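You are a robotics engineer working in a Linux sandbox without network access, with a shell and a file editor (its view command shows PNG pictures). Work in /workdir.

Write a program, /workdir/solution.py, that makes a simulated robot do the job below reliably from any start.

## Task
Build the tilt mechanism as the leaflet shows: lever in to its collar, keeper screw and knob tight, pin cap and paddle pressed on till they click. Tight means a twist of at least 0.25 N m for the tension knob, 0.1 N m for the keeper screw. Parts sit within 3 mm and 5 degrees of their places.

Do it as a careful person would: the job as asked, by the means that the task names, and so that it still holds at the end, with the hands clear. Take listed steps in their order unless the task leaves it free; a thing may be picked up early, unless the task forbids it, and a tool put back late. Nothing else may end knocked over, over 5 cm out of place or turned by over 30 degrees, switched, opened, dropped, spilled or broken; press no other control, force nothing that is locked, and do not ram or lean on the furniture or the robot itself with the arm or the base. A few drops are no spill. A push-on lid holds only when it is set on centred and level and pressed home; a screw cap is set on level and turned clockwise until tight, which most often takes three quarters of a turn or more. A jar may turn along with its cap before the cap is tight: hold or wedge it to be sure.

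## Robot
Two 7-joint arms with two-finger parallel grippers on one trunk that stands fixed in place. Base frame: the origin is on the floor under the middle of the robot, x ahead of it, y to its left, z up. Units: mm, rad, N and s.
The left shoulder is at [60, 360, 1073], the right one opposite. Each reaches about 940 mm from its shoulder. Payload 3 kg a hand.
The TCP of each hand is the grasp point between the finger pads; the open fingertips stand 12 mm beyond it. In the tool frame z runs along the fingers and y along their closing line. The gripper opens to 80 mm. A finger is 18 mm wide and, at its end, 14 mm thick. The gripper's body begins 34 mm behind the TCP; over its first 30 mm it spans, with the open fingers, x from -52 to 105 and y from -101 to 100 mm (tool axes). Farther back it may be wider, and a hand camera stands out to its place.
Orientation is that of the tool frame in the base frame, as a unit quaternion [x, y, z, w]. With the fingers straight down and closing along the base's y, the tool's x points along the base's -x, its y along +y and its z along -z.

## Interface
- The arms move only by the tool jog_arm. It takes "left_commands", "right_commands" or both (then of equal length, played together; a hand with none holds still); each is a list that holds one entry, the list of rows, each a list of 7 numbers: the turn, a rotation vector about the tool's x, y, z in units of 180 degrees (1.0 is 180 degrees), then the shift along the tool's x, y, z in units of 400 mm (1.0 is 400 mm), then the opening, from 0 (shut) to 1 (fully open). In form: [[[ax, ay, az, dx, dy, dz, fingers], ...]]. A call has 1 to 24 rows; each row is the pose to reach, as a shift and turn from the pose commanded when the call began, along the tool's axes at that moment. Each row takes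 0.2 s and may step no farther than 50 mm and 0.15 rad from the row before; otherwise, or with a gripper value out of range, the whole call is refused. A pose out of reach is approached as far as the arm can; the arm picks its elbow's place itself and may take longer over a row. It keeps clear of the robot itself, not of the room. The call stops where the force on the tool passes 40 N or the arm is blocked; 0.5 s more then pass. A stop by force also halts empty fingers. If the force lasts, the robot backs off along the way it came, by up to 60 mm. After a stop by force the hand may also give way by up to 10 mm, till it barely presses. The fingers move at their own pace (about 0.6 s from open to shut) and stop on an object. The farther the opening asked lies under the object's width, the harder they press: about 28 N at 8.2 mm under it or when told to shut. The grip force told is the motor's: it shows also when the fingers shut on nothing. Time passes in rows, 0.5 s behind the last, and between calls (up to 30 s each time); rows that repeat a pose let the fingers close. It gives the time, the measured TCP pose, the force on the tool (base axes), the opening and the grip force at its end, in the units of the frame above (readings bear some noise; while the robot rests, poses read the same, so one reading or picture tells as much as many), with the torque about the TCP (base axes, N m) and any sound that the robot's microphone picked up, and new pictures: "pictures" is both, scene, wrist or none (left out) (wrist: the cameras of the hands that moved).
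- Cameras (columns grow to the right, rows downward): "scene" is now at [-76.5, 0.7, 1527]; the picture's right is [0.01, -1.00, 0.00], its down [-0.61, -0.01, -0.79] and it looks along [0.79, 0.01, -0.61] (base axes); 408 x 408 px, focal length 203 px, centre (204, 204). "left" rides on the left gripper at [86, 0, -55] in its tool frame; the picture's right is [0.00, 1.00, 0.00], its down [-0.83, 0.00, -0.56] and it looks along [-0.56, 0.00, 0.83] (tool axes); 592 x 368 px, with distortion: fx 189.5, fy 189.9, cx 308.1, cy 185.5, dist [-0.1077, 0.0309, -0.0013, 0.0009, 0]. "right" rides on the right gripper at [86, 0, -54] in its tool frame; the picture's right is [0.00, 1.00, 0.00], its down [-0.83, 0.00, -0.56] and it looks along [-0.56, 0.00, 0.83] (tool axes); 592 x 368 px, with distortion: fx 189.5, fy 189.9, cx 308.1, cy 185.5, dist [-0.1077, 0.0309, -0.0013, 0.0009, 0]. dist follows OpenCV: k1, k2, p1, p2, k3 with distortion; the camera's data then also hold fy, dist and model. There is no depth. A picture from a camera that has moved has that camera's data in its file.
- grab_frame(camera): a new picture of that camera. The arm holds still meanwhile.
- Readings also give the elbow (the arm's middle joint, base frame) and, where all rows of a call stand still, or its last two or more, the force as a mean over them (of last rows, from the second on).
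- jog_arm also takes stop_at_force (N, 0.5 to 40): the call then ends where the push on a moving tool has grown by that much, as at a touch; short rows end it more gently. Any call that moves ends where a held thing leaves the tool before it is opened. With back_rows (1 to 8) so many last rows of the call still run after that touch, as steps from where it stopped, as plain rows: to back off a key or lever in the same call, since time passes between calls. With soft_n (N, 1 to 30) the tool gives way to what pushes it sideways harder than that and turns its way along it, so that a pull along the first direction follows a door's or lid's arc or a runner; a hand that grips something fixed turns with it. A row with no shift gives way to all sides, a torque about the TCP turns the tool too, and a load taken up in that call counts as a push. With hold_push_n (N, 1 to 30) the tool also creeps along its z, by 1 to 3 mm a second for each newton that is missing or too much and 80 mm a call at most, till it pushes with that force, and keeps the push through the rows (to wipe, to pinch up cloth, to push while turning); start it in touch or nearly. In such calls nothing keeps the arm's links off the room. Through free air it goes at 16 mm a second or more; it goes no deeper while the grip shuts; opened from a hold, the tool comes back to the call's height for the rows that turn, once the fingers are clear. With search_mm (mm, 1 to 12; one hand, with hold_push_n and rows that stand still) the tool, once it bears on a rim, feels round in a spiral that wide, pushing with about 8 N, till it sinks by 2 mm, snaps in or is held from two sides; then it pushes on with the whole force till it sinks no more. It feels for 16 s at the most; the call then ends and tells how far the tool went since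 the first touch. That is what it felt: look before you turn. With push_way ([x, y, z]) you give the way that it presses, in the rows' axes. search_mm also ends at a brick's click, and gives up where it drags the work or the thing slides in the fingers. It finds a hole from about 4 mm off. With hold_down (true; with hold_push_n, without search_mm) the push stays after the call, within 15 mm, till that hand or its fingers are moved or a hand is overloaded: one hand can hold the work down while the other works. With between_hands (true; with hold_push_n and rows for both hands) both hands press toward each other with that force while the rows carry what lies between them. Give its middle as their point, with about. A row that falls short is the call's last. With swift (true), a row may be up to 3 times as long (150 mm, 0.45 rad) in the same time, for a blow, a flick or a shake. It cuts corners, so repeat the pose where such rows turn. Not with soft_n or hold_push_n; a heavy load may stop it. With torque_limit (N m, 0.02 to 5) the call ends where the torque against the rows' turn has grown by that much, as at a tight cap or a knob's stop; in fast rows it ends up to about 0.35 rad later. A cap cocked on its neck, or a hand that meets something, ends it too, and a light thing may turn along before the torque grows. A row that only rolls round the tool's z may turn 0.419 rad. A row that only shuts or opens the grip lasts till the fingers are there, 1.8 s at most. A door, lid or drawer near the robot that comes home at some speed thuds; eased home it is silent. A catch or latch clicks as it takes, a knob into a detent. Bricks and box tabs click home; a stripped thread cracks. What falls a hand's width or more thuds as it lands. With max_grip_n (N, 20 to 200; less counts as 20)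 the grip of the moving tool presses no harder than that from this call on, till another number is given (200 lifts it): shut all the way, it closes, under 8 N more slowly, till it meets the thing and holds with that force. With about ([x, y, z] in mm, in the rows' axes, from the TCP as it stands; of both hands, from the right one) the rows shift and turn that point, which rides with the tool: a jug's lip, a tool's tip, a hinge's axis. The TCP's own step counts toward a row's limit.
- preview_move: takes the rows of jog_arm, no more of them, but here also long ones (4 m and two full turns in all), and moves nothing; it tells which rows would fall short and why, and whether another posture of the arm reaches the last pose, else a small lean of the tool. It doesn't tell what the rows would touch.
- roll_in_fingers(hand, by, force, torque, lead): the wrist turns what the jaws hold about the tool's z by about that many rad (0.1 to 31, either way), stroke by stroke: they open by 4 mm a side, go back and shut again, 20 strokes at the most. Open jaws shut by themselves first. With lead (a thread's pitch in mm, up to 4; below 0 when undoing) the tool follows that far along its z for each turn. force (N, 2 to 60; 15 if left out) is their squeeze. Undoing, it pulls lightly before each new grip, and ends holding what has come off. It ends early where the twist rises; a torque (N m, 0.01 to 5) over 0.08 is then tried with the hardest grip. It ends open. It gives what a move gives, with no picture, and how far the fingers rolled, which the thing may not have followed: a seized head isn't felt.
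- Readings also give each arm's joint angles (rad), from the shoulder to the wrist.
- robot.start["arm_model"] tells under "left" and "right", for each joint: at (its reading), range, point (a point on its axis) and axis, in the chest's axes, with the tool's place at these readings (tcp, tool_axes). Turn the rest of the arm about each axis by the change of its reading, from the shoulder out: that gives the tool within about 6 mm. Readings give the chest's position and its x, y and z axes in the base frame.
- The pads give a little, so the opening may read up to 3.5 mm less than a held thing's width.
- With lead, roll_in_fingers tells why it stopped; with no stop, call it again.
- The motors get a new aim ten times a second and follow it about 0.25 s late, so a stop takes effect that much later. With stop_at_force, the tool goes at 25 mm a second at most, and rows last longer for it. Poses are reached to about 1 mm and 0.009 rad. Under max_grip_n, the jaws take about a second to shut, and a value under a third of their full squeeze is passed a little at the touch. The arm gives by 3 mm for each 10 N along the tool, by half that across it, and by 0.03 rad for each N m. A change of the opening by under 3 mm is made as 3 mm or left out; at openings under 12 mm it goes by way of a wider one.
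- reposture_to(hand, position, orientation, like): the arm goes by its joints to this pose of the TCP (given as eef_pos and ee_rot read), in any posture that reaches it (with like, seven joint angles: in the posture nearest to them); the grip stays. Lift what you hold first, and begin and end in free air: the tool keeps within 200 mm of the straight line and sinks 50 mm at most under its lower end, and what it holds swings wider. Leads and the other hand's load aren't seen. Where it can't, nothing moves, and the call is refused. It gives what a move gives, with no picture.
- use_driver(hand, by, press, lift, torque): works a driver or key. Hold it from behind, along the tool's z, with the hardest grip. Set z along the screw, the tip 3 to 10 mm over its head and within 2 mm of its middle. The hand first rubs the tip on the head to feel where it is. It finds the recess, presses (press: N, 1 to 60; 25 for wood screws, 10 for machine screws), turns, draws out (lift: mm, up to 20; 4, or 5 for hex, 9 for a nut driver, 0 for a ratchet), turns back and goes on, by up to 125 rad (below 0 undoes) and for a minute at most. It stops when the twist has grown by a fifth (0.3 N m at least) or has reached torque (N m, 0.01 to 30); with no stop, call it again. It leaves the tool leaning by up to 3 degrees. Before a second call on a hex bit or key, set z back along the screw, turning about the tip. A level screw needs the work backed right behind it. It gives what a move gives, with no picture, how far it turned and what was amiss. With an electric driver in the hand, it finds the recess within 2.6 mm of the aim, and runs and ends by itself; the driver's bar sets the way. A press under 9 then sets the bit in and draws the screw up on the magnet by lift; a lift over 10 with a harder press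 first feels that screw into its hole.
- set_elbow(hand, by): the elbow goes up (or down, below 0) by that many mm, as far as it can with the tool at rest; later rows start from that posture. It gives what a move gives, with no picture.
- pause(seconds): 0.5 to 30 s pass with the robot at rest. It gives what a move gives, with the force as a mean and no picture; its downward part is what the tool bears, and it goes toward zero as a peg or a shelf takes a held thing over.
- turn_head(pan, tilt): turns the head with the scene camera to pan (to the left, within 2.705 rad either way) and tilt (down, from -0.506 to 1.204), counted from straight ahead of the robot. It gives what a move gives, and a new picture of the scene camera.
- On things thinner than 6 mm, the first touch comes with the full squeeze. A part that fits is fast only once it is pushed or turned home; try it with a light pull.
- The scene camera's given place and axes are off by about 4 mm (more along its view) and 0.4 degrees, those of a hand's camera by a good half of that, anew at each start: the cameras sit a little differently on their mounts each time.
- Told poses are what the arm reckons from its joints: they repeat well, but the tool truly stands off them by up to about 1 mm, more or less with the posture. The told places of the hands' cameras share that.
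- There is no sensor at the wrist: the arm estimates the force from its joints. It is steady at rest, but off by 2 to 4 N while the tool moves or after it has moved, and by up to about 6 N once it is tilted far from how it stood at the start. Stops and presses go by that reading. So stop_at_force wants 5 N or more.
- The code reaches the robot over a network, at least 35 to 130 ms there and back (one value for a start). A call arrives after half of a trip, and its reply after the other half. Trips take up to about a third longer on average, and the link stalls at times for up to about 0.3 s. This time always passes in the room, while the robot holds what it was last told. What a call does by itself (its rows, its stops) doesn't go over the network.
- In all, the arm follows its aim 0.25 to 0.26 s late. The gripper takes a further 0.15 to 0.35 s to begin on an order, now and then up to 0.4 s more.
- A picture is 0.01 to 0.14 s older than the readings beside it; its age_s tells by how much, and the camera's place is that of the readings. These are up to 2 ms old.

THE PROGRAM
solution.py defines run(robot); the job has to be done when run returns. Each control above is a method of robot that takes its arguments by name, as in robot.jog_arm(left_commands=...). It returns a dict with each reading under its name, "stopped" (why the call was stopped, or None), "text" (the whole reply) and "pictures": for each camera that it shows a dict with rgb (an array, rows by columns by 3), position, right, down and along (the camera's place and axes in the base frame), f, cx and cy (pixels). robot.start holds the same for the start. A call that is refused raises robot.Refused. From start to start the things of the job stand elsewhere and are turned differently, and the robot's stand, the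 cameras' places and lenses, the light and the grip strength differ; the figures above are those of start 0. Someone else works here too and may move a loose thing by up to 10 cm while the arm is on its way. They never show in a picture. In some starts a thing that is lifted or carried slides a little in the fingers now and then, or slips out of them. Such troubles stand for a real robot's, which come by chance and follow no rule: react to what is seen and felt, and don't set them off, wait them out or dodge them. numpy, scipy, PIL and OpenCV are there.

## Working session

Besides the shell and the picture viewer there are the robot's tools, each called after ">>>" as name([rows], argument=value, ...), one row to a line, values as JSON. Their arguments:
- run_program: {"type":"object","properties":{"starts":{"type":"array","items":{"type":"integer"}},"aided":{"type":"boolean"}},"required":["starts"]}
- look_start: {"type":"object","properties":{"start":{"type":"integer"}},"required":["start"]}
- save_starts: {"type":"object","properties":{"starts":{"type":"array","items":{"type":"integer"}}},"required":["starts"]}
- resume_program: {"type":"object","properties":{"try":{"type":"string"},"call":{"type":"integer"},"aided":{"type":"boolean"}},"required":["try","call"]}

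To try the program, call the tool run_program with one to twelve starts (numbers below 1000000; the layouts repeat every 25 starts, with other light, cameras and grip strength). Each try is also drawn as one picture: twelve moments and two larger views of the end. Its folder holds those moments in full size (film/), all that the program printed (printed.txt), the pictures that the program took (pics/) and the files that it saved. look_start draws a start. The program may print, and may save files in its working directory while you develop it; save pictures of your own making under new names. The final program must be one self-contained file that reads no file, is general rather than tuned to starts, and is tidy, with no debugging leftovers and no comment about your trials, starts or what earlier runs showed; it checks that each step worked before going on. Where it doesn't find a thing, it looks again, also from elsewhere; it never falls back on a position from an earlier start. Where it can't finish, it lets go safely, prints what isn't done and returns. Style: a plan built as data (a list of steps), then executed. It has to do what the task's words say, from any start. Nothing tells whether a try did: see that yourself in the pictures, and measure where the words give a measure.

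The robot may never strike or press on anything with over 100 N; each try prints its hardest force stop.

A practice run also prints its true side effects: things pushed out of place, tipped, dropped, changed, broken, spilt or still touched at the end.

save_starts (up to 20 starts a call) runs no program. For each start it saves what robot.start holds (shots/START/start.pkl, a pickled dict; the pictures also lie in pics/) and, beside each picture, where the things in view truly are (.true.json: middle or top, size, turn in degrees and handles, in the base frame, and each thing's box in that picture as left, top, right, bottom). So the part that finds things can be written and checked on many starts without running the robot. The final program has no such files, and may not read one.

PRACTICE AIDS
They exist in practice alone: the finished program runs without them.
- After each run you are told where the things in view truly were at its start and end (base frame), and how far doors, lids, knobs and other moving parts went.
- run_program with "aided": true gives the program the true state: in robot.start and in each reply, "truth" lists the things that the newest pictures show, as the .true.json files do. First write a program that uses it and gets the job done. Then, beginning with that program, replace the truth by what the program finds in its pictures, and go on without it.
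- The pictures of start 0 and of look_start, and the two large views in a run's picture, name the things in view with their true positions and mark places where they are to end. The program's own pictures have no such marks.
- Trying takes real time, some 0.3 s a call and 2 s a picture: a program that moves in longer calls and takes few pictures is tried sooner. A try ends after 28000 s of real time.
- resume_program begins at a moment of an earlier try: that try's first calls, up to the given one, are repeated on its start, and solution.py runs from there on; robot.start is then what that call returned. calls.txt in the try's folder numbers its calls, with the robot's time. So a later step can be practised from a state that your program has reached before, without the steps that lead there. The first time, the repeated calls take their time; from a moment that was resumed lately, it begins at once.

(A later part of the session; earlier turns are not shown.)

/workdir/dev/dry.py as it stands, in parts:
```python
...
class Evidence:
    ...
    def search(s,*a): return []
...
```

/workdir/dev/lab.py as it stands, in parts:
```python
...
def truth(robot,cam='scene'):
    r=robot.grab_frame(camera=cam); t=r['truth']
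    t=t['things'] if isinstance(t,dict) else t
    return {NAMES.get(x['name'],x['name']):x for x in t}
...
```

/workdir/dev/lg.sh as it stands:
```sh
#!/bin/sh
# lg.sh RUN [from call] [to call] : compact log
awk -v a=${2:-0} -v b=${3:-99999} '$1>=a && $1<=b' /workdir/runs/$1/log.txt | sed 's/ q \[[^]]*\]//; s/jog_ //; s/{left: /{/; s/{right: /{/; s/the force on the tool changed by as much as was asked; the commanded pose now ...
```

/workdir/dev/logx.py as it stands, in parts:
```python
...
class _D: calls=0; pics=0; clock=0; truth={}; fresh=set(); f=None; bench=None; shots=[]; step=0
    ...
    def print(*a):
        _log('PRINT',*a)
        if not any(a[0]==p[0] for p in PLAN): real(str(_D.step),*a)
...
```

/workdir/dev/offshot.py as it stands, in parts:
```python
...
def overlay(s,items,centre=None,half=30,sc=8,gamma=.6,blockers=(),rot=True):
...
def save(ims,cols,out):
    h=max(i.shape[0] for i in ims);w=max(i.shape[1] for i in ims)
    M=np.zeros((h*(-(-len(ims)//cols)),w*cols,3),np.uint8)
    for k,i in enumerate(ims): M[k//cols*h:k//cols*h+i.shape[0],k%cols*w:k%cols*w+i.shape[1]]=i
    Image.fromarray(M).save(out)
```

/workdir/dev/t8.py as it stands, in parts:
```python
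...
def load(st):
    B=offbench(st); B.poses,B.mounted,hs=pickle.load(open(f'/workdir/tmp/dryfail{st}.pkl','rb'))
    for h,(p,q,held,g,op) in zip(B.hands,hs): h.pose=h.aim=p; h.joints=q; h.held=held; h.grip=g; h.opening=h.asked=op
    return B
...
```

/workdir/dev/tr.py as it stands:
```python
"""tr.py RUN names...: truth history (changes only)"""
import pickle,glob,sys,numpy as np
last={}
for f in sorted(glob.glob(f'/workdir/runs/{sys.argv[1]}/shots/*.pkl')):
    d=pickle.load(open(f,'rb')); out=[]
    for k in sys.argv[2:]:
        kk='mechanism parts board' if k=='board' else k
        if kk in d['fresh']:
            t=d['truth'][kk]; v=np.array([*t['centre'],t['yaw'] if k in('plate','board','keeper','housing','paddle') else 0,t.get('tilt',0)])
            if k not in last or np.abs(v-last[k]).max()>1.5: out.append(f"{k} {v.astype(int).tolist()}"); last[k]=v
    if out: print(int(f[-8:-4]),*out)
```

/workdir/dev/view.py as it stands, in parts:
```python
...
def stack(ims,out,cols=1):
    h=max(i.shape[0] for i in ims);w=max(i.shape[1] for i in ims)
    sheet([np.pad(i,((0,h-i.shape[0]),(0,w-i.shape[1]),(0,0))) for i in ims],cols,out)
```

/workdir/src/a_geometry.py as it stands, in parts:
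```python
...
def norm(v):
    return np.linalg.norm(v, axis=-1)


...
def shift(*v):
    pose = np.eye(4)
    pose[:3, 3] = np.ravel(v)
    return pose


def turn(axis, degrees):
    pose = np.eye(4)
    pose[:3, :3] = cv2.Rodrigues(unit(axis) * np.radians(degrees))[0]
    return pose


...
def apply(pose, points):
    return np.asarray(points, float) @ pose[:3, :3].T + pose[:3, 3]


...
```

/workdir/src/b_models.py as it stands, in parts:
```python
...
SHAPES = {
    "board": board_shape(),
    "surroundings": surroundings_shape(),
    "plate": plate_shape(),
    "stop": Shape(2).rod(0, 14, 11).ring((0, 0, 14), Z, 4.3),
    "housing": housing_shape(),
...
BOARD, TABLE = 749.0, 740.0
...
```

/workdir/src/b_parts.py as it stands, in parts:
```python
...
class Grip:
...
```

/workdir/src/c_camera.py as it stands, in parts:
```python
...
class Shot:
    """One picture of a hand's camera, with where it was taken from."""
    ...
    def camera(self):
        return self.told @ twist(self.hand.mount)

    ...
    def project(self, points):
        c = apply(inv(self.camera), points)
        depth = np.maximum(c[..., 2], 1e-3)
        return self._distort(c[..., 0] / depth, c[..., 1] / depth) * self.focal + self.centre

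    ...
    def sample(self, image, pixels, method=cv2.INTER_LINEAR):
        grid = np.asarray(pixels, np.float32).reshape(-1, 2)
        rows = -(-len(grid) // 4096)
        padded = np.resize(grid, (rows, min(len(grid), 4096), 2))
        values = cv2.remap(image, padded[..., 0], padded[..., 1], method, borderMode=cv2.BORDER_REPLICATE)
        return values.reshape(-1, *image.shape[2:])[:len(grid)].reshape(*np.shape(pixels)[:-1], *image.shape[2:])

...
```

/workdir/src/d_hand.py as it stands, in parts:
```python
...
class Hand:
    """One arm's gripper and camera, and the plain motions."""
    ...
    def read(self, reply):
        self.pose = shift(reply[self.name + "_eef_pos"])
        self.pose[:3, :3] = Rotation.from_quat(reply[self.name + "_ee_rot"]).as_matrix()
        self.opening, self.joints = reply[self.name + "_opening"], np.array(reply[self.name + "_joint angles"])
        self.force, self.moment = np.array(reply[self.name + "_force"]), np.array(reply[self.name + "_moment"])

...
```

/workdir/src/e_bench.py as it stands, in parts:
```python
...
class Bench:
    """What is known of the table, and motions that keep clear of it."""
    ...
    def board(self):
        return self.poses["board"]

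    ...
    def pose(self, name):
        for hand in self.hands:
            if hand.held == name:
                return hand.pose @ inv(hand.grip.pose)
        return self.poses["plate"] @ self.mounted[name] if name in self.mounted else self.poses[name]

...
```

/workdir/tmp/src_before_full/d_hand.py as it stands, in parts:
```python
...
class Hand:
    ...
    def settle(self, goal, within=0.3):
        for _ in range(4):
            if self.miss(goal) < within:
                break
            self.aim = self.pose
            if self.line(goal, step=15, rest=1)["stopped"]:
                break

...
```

```bash
cd /workdir && sh dev/lg.sh 028_start19 271 430 | grep -v 'travel>fingers\|LOOK\|view>travel\|SEARCH knob 0.0' | cut -c1-330 | head -90
```

```text
 271 516.5 FIT fit_plate plate shots [271] sup 0.64 n 357 moved [0,-0.4,-0.5] turned [0,0,0.0] err[-1.1,-0.1,-0.5] dyaw 0.0 tilt 0
 271 516.5 FIT check_seat washer shots [271] sup 0.67 n 84 moved [-0.9,-0.1,1.2] turned [0.5,-1.0,-0.0] err[-0.7,-0.7,1.6] tilt 0
 271 516.5 SEAT washer True true-in-plate [64.9,0.3,67.0] want [66.3,0,67.4]
 271 516.5 PRINT screw the tension knob on tight
 271 516.5 ==== STEP 10 screw_on_knob cpu 29
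 276 523.9 EXAM knob sup 0.37 n 120 err[-0.4,-0.1,-0.1] tilt 0
 276 523.9 SEARCH knob 0.38 err[-0.4,-0.2,-0.0] tilt 0 cpu 0.1
 276 523.9 CONFIRM knob True err[-0.4,-0.2,0.0] tilt 0 z [0,0,1.0]
 276 523.9 PICK knob left grip 0 cost -0.2 to [754.2,143.4,819.0]
278 528.7 l {11} p [783.6,514.4,831.0] z [0,0.01,-1.0] F [1.5,0.5,-0.4] op 64.4 pick>travel>follow
 279 528.7 FIT pick knob shots [279] sup 0.27 n 71 moved [-0.2,-0.8,-0.0] turned [0,0,0.2] err[-0.6,-1.0,-0.0] tilt 0
280 531.4 l {10,saf: 6} p [783.2,513.4,788.8] z [0,0,-1.0] F [0.4,0.6,-1.5] op 64.4 pick>pick>feel
281 532.7 l {4,saf: 6} p [782.9,513.5,780.8] z [0,0,-1.0] F [-0.5,0.2,-2.2] op 64.4 pick>pick>feel
282 534.3 l {3} p [782.9,513.6,780.7] z [0,0.01,-1.0] F [-0.2,-0.1,-2.5] op 53.8 pick>pick>fingers
283 535.9 l {5} p [782.9,513.5,806.0] z [0,0.01,-1.0] F [0.2,0.8,-2.7] op 53.8 fetch>pick>pick
284 539.2 l {13} p [758.2,201.0,863.8] z [0,0,-1.0] F [0.7,0.8,-1.9] op 53.8 approach>travel>follow
285 542.1 l {2,saf: 12} p [754.5,143.4,871.0] z [0,0,-1.0] F [0.4,1.4,-1.3] op 53.8 approach>travel>follow
 286 542.1 FIT check_load knob shots [286] sup 0.31 n 80 moved [0.2,0,-0.1] turned [0,0,0.0] err[0,0.3,0.2] tilt 1
 286 542.1 FIT fit_plate plate shots [286] sup 0.75 n 253 moved [0,0.3,-0.7] turned [0,0,-0.0] err[-1.1,0.2,-0.7] dyaw -0.0 tilt 0
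287 543.0 l {1,saf: 6} p [754.3,143.2,871.0] z [0,0,-1.0] F [0.2,-0.5,-1.9] op 53.8 insert>insert>feel
288 545.0 l {7,saf: 6} p [754.0,143.7,861.5] z [0,0,-1.0] F [1.4,-0.2,0.0] op 53.8 STOP:row 7: TOUCH insert>insert>feel
 288 545.0 INSERTED knob True in seat frame [0.2,-0.1,10.7]
 289 610.2 l roll {hand: left,by: np.float64(31.0),force: 30,torque: 0.4,lead: 1.5} p [753.9,143.8,859.0] z [0.01,0.01,-1.0] F [0.4,0.3,-1.2] op 69.0 ['fingers rolled: 19.548','strokes: 7'] screw_on_knob>work
 290 674.3 l roll {hand: left,by: np.float64(31.0),force: 30,torque: 0.4,lead: 1.5} p [753.4,143.7,857.8] z [0,0,-1.0] F [0.2,-0.5,0.0] op 68.2 ['fingers rolled: 15.708','strokes: 6'] screw_on_knob>work
 291 721.0 l roll {hand: left,by: np.float64(31.0),force: 30,torque: 0.4,lead: 1.5} p [753.8,144.3,856.9] z [0,0,-1.0] F [0.1,-0.5,-1.3] op 68.2 STOP:the twist at the wrist rose to the torque asked for ['fingers rolled: 6.336','st
 292 743.9 l roll {hand: left,by: -3,force: 30,torque: 1,lead: -1.5} p [754.1,144.1,857.4] z [0,-0.01,-1.0] F [-0.4,1.1,-0.7] op 66.3 ['fingers rolled: -3.002','strokes: 3'] screw_on_knob>work
 293 745.0 l {3} p [754.1,144.1,857.4] z [0,-0.01,-1.0] F [-0.4,1.0,-0.5] op 62.0 screw_on_knob>fingers
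 294 747.4 l {9,saf: 12} p [753.8,144.1,902.4] z [0,-0.01,-1.0] F [0.5,0.9,-2.5] op 62.0 screw_on_knob>feel
 297 749.7 FIT fit_plate plate shots [297] sup 0.61 n 315 moved [0,0.3,-0.4] turned [0,0,0.0] err[-1.1,0.5,-0.4] dyaw 0.0 tilt 0
 297 749.7 FIT check_seat knob shots [297] sup 0.31 n 48 moved [-3.0,0.9,-3.8] turned [0.2,-0.3,0.0] err[-2.7,0.9,2.9] tilt 0
 299 752.8 FIT fit_plate plate shots [297,299] sup 0.56 n 847 moved [0,-0.2,-0.6] turned [0,0,0.0] err[-1.0,0.3,-0.6] dyaw 0.0 tilt 0
 299 752.8 FIT check_seat knob shots [297,299] sup 0.25 n 120 moved [-2.2,-1.0,-4.4] turned [-0.3,0.9,-0.1] err[-1.9,-1.2,2.3] tilt 0
 301 758.0 FIT fit_plate plate shots [297,299,301] sup 0.55 n 1331 moved [0.2,0,-0.8] turned [0,0,0.0] err[-0.9,0.2,-0.8] dyaw 0.0 tilt 0
 301 758.0 FIT check_seat knob shots [297,299,301] sup 0.30 n 190 moved [-0.8,0.3,-6.4] turned [0,0.4,-0.1] err[-0.4,0.1,0.3] tilt 0
 301 758.0 TROUBLE the knob is not in its seat screw_on_knob>check_seat>check_seat
 301 758.0 SEAT knob False true-in-plate [64.9,0.3,91.0] want [66.3,0,91.0]
 301 758.0 PRINT trouble: the knob is not in its seat
 303 761.6 FIT fit_plate plate shots [303] sup 0.70 n 660 moved [0.5,-0.4,-1.0] turned [0,0,0.0] err[-0.3,-0.1,-1.0] dyaw 0.1 tilt 0
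 307 766.4 EXAM knob sup 0.16 n 112 err[-0.9,-0.3,0.4] tilt 0
 307 766.4 CONFIRM knob False z 
 325 795.5 SEARCH knob 0.27 err[-54.9,-98.0,-64.3] tilt 0 cpu 0.3
 330 805.7 EXAM knob sup 0.00 n 178 err[-55.8,-96.2,-64.3] tilt 0
 330 805.7 CONFIRM knob False z 
343 828.7 l {11} p [470.6,419.8,1039.7] z [0,0,-1.0] F [0.5,-0.6,-1.3] op 80.0 park>travel>follow
352 846.0 r {11} p [469.7,-419.8,1039.9] z [0,0.01,-1.0] F [0.7,0.5,-0.5] op 79.6 park>travel>follow
 356 852.6 SEARCH knob 0.21 err[76.5,431.5,-73.0] tilt 0 STALE cpu 0.5
 362 862.1 EXAM knob sup 0.17 n 154 err[77.1,429.6,-71.3] tilt 0 STALE
 362 862.1 CONFIRM knob False z 
367 871.1 l {10} p [469.6,419.4,1040.1] z [0,0,-1.0] F [0.1,1.6,-0.9] op 80.0 park>travel>follow
375 883.5 TROUBLE the knob is not to be found bring>fetch>locate
 375 883.5 PRINT trouble: the knob is not to be found
376 886.4 r {8} p [469.5,-419.0,1040.6] z [0,0,-1.0] F [1.6,0.4,0.1] op 79.6 park>travel>follow
 378 889.6 FIT fit_plate plate shots [378] sup 0.67 n 680 moved [0,0,-1.0] turned [0,0,-0.0] err[-0.4,-0.1,-1.0] dyaw 0.0 tilt 0
 386 901.7 SEARCH knob 0.25 err[96.2,426.7,-74.7] tilt 0 STALE | 0.04 err[74.4,408.1,-79.1] tilt 0 STALE cpu 0.6
 390 907.3 EXAM knob sup 0.21 n 137 err[96.0,425.4,-74.2] tilt 0 STALE
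 390 907.3 SEARCH knob 0.23 err[114.4,425.3,-73.5] tilt 0 STALE cpu 0.5
 390 907.3 CONFIRM knob False z 
 406 932.4 SEARCH knob 0.22 err[-46.1,-94.9,-64.3] tilt 0 cpu 0.4
 412 941.6 EXAM knob sup 0.10 n 173 err[45.6,0.9,-65.3] tilt 2
 412 941.6 SEARCH knob 0.13 err[13.2,-10.1,-65.3] tilt 2 | 0.06 err[45.5,-4.9,-71.0] tilt 2 cpu 0.3
 412 941.6 CONFIRM knob False z 
 416 949.0 SEARCH knob 0.11 err[-86.8,13.8,-73.0] tilt 0 | 0.10 err[-54.9,12.9,-65.8] tilt 0 cpu 0.7
 425 963.9 SEARCH knob 0.10 err[-45.1,2.1,-65.3] tilt 2 | 0.08 err[-15.7,23.2,-71.9] tilt 2 | 0.07 err[-35.3,21.6,-65.8] tilt 2 cpu 0.5
426 968.3 l {16} p [470,420.5,1039.5] z [0,0,-1.0] F [0.4,-0.6,-0.2] op 80.0 park>travel>follow
 430 975.7 SEARCH knob 0.21 err[149.8,-166.2,-65.3] tilt 0 | 0.14 err[90,-241.5,-71.0] tilt 0 cpu 0.4
```

```bash
cd /workdir
cat > dev/ls.py <<'E'
"""exec(open('dev/ls.py').read()): L(run,call) -> Shot with .truth .state ; bench_at(run,call)"""
exec(open('/workdir/dev/base.py').read())
from PIL import Image
class FH:
    shapes={}; shape=Hand.shape
def L(run,call):
    d=pickle.load(open(f'/workdir/runs/{run}/shots/{call:04d}.pkl','rb'))
    hs=d['state']['hands'][d['hand']=='right']; h=FH(); h.name=d['hand']
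    for k,v in hs.items(): setattr(h,k,v)
    pic=dict(d['pic']); pic['rgb']=cv2.imdecode(pic['rgb'],1)
    s=Shot(pic,h); s.truth,s.fresh,s.state,s.no=d['truth'],d['fresh'],d['state'],call
    return s
def calls(run): return [int(f[-8:-4]) for f in sorted(glob.glob(f'/workdir/runs/{run}/shots/*.pkl'))]
def bench_at(run,call=None,step=None):
    class Rb: start=pickle.load(open(f'/workdir/runs/{run}/start.pkl','rb'))
    B=Bench(Rb); s=L(run,call).state if call else pickle.load(open(f'/workdir/runs/{run}/state{step:02d}.pkl','rb'))
    B.poses,B.mounted,B.tumbled,B.driver_home=s['poses'],s['mounted'],s['tumbled'],s['driver_home']
    for h,d in zip(B.hands,s['hands']):
        for k in('mount','wood','held','barred','aim','asked','lens','pose','joints','opening'): setattr(h,k,d[k])
        h.grip=d['grip'] and Grip(**d['grip'])
    return B
def TC(s,n): return np.array(s.truth[n]['centre'],float)
exec(open('/workdir/dev/offshot.py').read().split('def overlay')[1].join(['def overlay','']))
E
cat > tmp/a.py <<'E'
exec(open('/workdir/dev/ls.py').read())
ims=[]
for run,cs in (('028_start19',(274,276,279,297,299,301)),('028_start2',None),('028_start6',None),('028_start3',None)):
    if cs is None:
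        log=open(f'/workdir/runs/{run}/log.txt').read()
        a=int(re.search(r'(\d+) +[\d.]+ ==== STEP 10',log)[1]); cs=[c for c in calls(run) if c>a]
        cs=cs[:3]+cs[4:7]
    for c in cs:
        s=L(run,c); t=TC(s,'knob'); d=norm(t-s.camera[:3,3])
        half=int(190*42/d); ims.append(cv2.resize(overlay(s,[],t,half,6,.55),(260,260)))
save(ims,6,'/workdir/tmp/o.png')
E
python3 tmp/a.py
```

```text
(no output)
```

View /workdir/tmp/o.png

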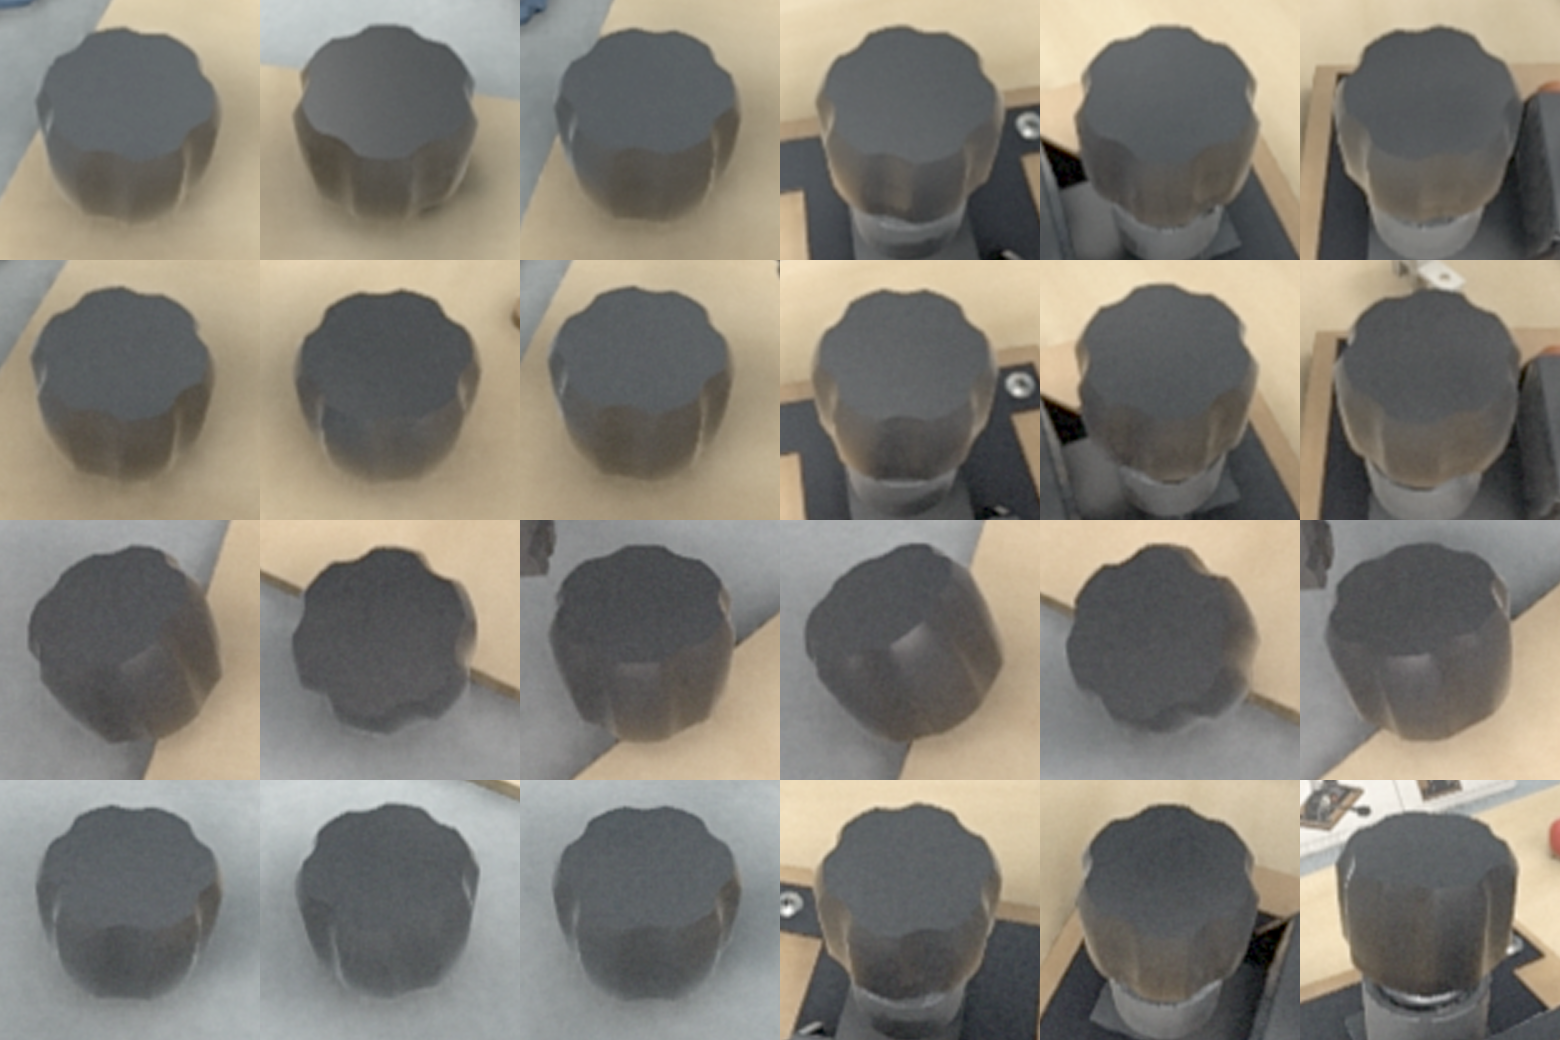

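```bash
cd /workdir && cat > tmp/a.py <<'E'
exec(open('/workdir/dev/ls.py').read())
ims=[]
for run,c in (('028_start19',274),('028_start19',276),('028_start19',299),('028_start19',297)):
    s=L(run,c); t=TC(s,'knob'); yaw=s.truth['knob']['yaw']; print(s.truth['knob'])
    P=shift(t-21*Z)@turn(Z,yaw)
    g=np.stack(np.meshgrid(np.arange(-32,32,1/6),np.arange(-32,32,1/6)),-1)
    pts=apply(P,np.dstack([g,g[...,:1]*0+42]))
    im=s.sample(s.rgb,s.project(pts),cv2.INTER_CUBIC); im=np.uint8(255*np.clip(im/200,0,1)**.7).copy()
    for r in (22,24,26): cv2.circle(im,(192,192),r*6,(0,255,0) if r==24 else (255,0,0),1)
    ims.append(im)
for run,c in (('028_start19',274),('028_start19',276),('028_start19',299),('028_start19',297)):
    s=L(run,c); t=TC(s,'knob'); yaw=s.truth['knob']['yaw']
    ims.append(cv2.resize(overlay(s,[(SHAPES['knob'],shift(t-21*Z))],t,int(190*40/norm(t-s.camera[:3,3])),6,.55),(384,384)))
save(ims,4,'/workdir/tmp/o.png')
E
python3 tmp/a.py
```

```text
{'name': 'tension knob', 'centre': [784.0, 514.0, 770.0], 'size': [54.0, 54.0, 42.0], 'yaw': -113.0, 'tilt': 0, 'foot_top_z': [749.0, 791.0]}
{'name': 'tension knob', 'centre': [784.0, 514.0, 770.0], 'size': [54.0, 54.0, 42.0], 'yaw': -113.0, 'tilt': 0, 'foot_top_z': [749.0, 791.0]}
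{'name': 'tension knob', 'centre': [754.0, 144.0, 840.0], 'size': [54.0, 54.0, 42.0], 'yaw': 148.0, 'tilt': 0, 'foot_top_z': [819.0, 861.0]}
{'name': 'tension knob', 'centre': [754.0, 144.0, 840.0], 'size': [54.0, 54.0, 42.0], 'yaw': 148.0, 'tilt': 0, 'foot_top_z': [819.0, 861.0]}
```

View /workdir/tmp/o.png

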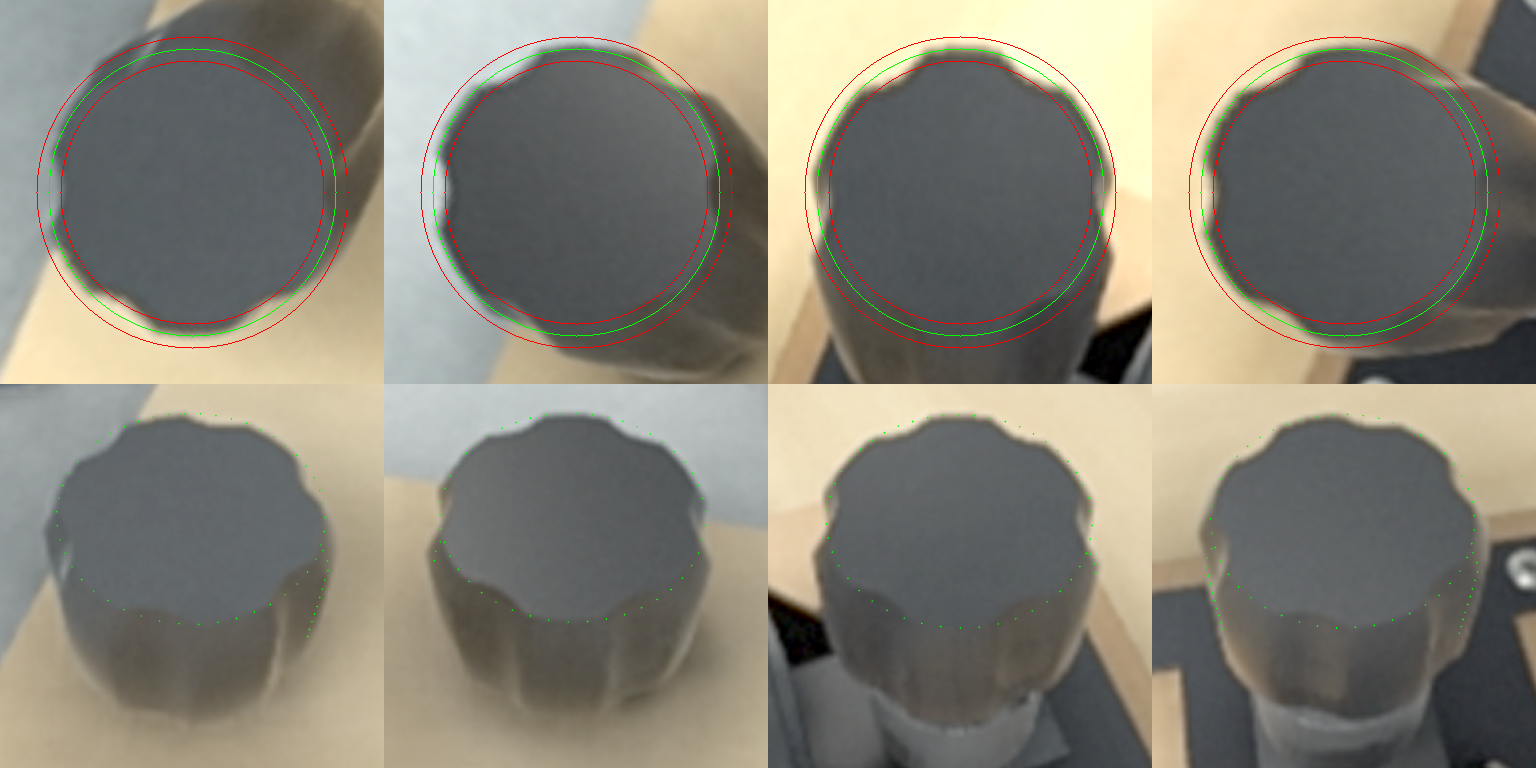

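```bash
cd /workdir && a=$(grep 'STEP 10' runs/028_start6/log.txt | awk '{print $1}'); sh dev/lg.sh 028_start6 $a $((a+32)) | grep -v 'travel>fingers\|LOOK\|view>travel\|SEARCH knob 0.0' | cut -c1-250 | head -50; python3 dev/tr.py 028_start6 knob sleeve plate; grep -h 'roll {' runs/028_start*/log.txt | sed 's/.*by: //; s/force.*p \[/ [/; s/ z .* op/ op/; s/ q [^]]*]//; s/STOP:the twist at the wrist rose to the torque asked for/TIGHT/; s/screw_on.*//'; grep -h 'SEAT knob' runs/028*/log.txt
```

```text
 280 551.9 FIT fit_plate plate shots [280] sup 0.65 n 361 moved [-0.3,-0.3,0.0] turned [0,0,0.1] err[-0.7,0,0.0] dyaw -0.6 tilt 0
 280 551.9 FIT check_seat washer shots [280] sup 0.55 n 86 moved [-2.0,0.2,1.1] turned [-0.1,-1.7,-0.0] err[-1.5,0.1,1.5] tilt 0
 280 551.9 SEAT washer True true-in-plate [65.1,-0.7,67.0] want [66.3,0,67.4]
 280 551.9 PRINT screw the tension knob on tight
 280 551.9 ==== STEP 10 screw_on_knob cpu 33
 285 560.2 EXAM knob sup 0.39 n 124 err[-0.5,-0.2,0.2] tilt 22
 285 560.2 SEARCH knob 0.32 err[-1.3,-0.3,0.1] tilt 22 cpu 0.2
 285 560.2 CONFIRM knob True err[-0.5,-0.2,0.2] tilt 22 z [-0.02,0.4,0.92]
 285 560.2 PICK knob left grip 0 cost -0.9 to [660.8,589.7,740.0]
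287 567.0 l {18} p [661.1,520.7,825.4] z [0.02,-0.4,-0.92] F [-0.5,-0.5,0.5] op 64.1 pick>travel>follow
 288 567.0 FIT pick knob shots [288] sup 0.33 n 66 moved [-1.0,0.4,0.0] turned [0,0,0.0] err[-1.5,0.2,0.2] tilt 22
289 570.1 l {10,saf: 6} p [660.3,522.2,784.9] z [0.02,-0.4,-0.92] F [1.0,-0.3,2.4] op 64.3 STOP:row 10: TOUCH pick>pick>feel
290 571.3 l {5,saf: 6} p [660.5,522.4,784.9] z [0.02,-0.4,-0.92] F [0.4,-0.5,2.5] op 64.1 STOP:row 3: TOUCH pick>pick>feel
291 573.9 l {10,saf: 12} p [660,522.1,834.7] z [0.02,-0.4,-0.92] F [-1.0,-0.3,-0.5] op 64.1 pick>pick>feel
291 573.9 TROUBLE the left hand did not get hold of the knob fetch>pick>pick
 291 573.9 PRINT trouble: the left hand did not get hold of the knob
 294 581.0 FIT fit_plate plate shots [294] sup 0.68 n 690 moved [0.5,-0.4,-0.7] turned [0,0,-0.1] err[-0.2,-0.4,-0.7] dyaw -0.7 tilt 0
 299 589.3 EXAM knob sup 0.13 n 132 err[-10.5,2.8,-1.8] tilt 32
 299 589.3 SEARCH knob 0.31 err[0.4,0.3,0.4] tilt 32 cpu 0.2
 299 589.3 CONFIRM knob True err[0.4,0.3,0.4] tilt 32 z [0.05,0.47,0.88]
 299 589.3 PICK knob left grip 0 cost -0.9 to [670.8,589.7,740.0]
301 596.1 l {17} p [675.5,515.0,826.6] z [-0.06,-0.47,-0.88] F [-0.8,-1.5,0.1] op 64.1 pick>travel>follow
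 302 596.1 FIT pick knob shots [302] sup 0.39 n 64 moved [-0.8,0,-0.0] turned [0,0,0.2] err[-0.4,0.2,0.4] tilt 32
303 598.6 l {9,saf: 6} p [675.5,514.6,785.1] z [-0.06,-0.47,-0.88] F [0.4,-0.6,3.1] op 64.1 pick>pick>feel
304 600.2 l {5,saf: 6} p [675.6,514.9,777.6] z [-0.06,-0.47,-0.88] F [0.1,-0.3,2.5] op 64.1 pick>pick>feel
305 602.3 l {3} p [676.2,515.7,780.5] z [-0.05,-0.47,-0.88] F [1.0,-1.9,6.8] op 41.0 pick>pick>fingers
306 604.7 l {3} p [676.3,516.1,781.8] z [-0.05,-0.47,-0.88] F [-0.2,-1.2,0.7] op 64.1 pick>pick>fingers
307 607.3 l {10,saf: 12} p [674.9,515.3,827.1] z [-0.05,-0.47,-0.88] F [0.4,0.7,-3.7] op 64.1 pick>pick>feel
307 607.3 TROUBLE the left hand did not get hold of the knob fetch>pick>pick
 307 607.3 PRINT trouble: the left hand did not get hold of the knob
 310 612.9 FIT fit_plate plate shots [310] sup 0.69 n 681 moved [0.3,0.1,-0.5] turned [0,0,0.0] err[0.1,-0.3,-0.5] dyaw -0.7 tilt 0
1 knob [662, 516, 765, 0, 22] sleeve [839, 483, 767, 0, 0] plate [790, 90, 790, -90, 0]
34 plate [690, 105, 807, -100, 0]
40 plate [689, 105, 790, -100, 0]
250 sleeve [753, 93, 857, 0, 0]
258 sleeve [755, 92, 792, 0, 0]
294 knob [675, 510, 767, 0, 32]
310 knob [704, 541, 767, 0, 90]
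403 knob [700, 440, 789, 0, 0]
409 knob [700, 439, 770, 0, 0]
421 knob [754, 92, 860, 0, 0]
431 knob [753, 93, 840, 0, 0]
np.float64(31.0),  [751.8, 160.3, 853.9] op 68.3  ['fingers rolled: 19.548', 'strokes: 7'] 
np.float64(31.0),  [751.1, 160.9, 850.9] op 68.2  ['fingers rolled: 15.708', 'strokes: 6'] 
np.float64(18.813045335758275),  [751.4, 160.5, 850.7] op 67.5 TIGHT ['fingers rolled: 2.356', 'strokes: 3', 'stopped: the twist at the wrist rose to the torque asked for'] 
np.float64(31.0),  [753.9, 143.8, 859.0] op 69.0  ['fingers rolled: 19.548', 'strokes: 7'] 
np.float64(31.0),  [753.4, 143.7, 857.8] op 68.2  ['fingers rolled: 15.708', 'strokes: 6'] 
np.float64(31.0),  [753.8, 144.3, 856.9] op 68.2 TIGHT ['fingers rolled: 6.336', 'strokes: 5', 'stopped: the twist at the wrist rose to the torque asked for'] 
-3,  [754.1, 144.1, 857.4] op 66.3  ['fingers rolled: -3.002', 'strokes: 3'] 
np.float64(31.0),  [763.7, 142.8, 857.1] op 68.2  ['fingers rolled: 19.199', 'strokes: 7'] 
np.float64(31.0),  [762.4, 143.1, 856.3] op 67.4  ['fingers rolled: 15.708', 'strokes: 6'] 
np.float64(31.0),  [763.2, 143.3, 855.9] op 66.0 TIGHT ['fingers rolled: 6.336', 'strokes: 5', 'stopped: the twist at the wrist rose to the torque asked for'] 
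-3,  [763.2, 143.3, 856.1] op 66.2  ['fingers rolled: -3.002', 'strokes: 3'] 
np.float64(31.0),  [757.1, 45.8, 855.8] op 69.1  ['fingers rolled: 19.199', 'strokes: 7'] 
np.float64(31.0),  [757.8, 45.8, 854.5] op 69.1  ['fingers rolled: 15.708', 'strokes: 6'] 
np.float64(31.0),  [757.5, 46.1, 854.8] op 69.1 TIGHT ['fingers rolled: 2.339', 'strokes: 3', 'stopped: the twist at the wrist rose to the torque asked for'] 
-3,  [757.8, 46.0, 855.3] op 69.1  ['fingers rolled: -3.002', 'strokes: 2'] 
np.float64(31.0),  [753.7, 92.8, 855.3] op 69.4  ['fingers rolled: 19.373', 'strokes: 7'] 
np.float64(31.0),  [753.0, 92.5, 853.2] op 69.4  ['fingers rolled: 15.533', 'strokes: 6'] 
np.float64(28.593129202046317),  [753.7, 93.5, 852.7] op 69.4 TIGHT ['fingers rolled: 2.356', 'strokes: 3', 'stopped: the twist at the wrist rose to the torque asked for'] 
 330  762.9   SEAT knob True true-in-plate [65.3, -0.5, 91.0] want [66.3, 0.0, 91.0]
 301  758.0   SEAT knob False true-in-plate [64.9, 0.3, 91.0] want [66.3, 0.0, 91.0]
 281  730.6   SEAT knob False true-in-plate [64.8, 0.1, 91.0] want [66.3, 0.0, 91.0]
 343  796.5   SEAT knob False true-in-plate [64.3, -0.7, 91.0] want [66.3, 0.0, 91.0]
 431  968.5   SEAT knob True true-in-plate [65.1, -0.7, 91.0] want [66.3, 0.0, 91.0]
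```

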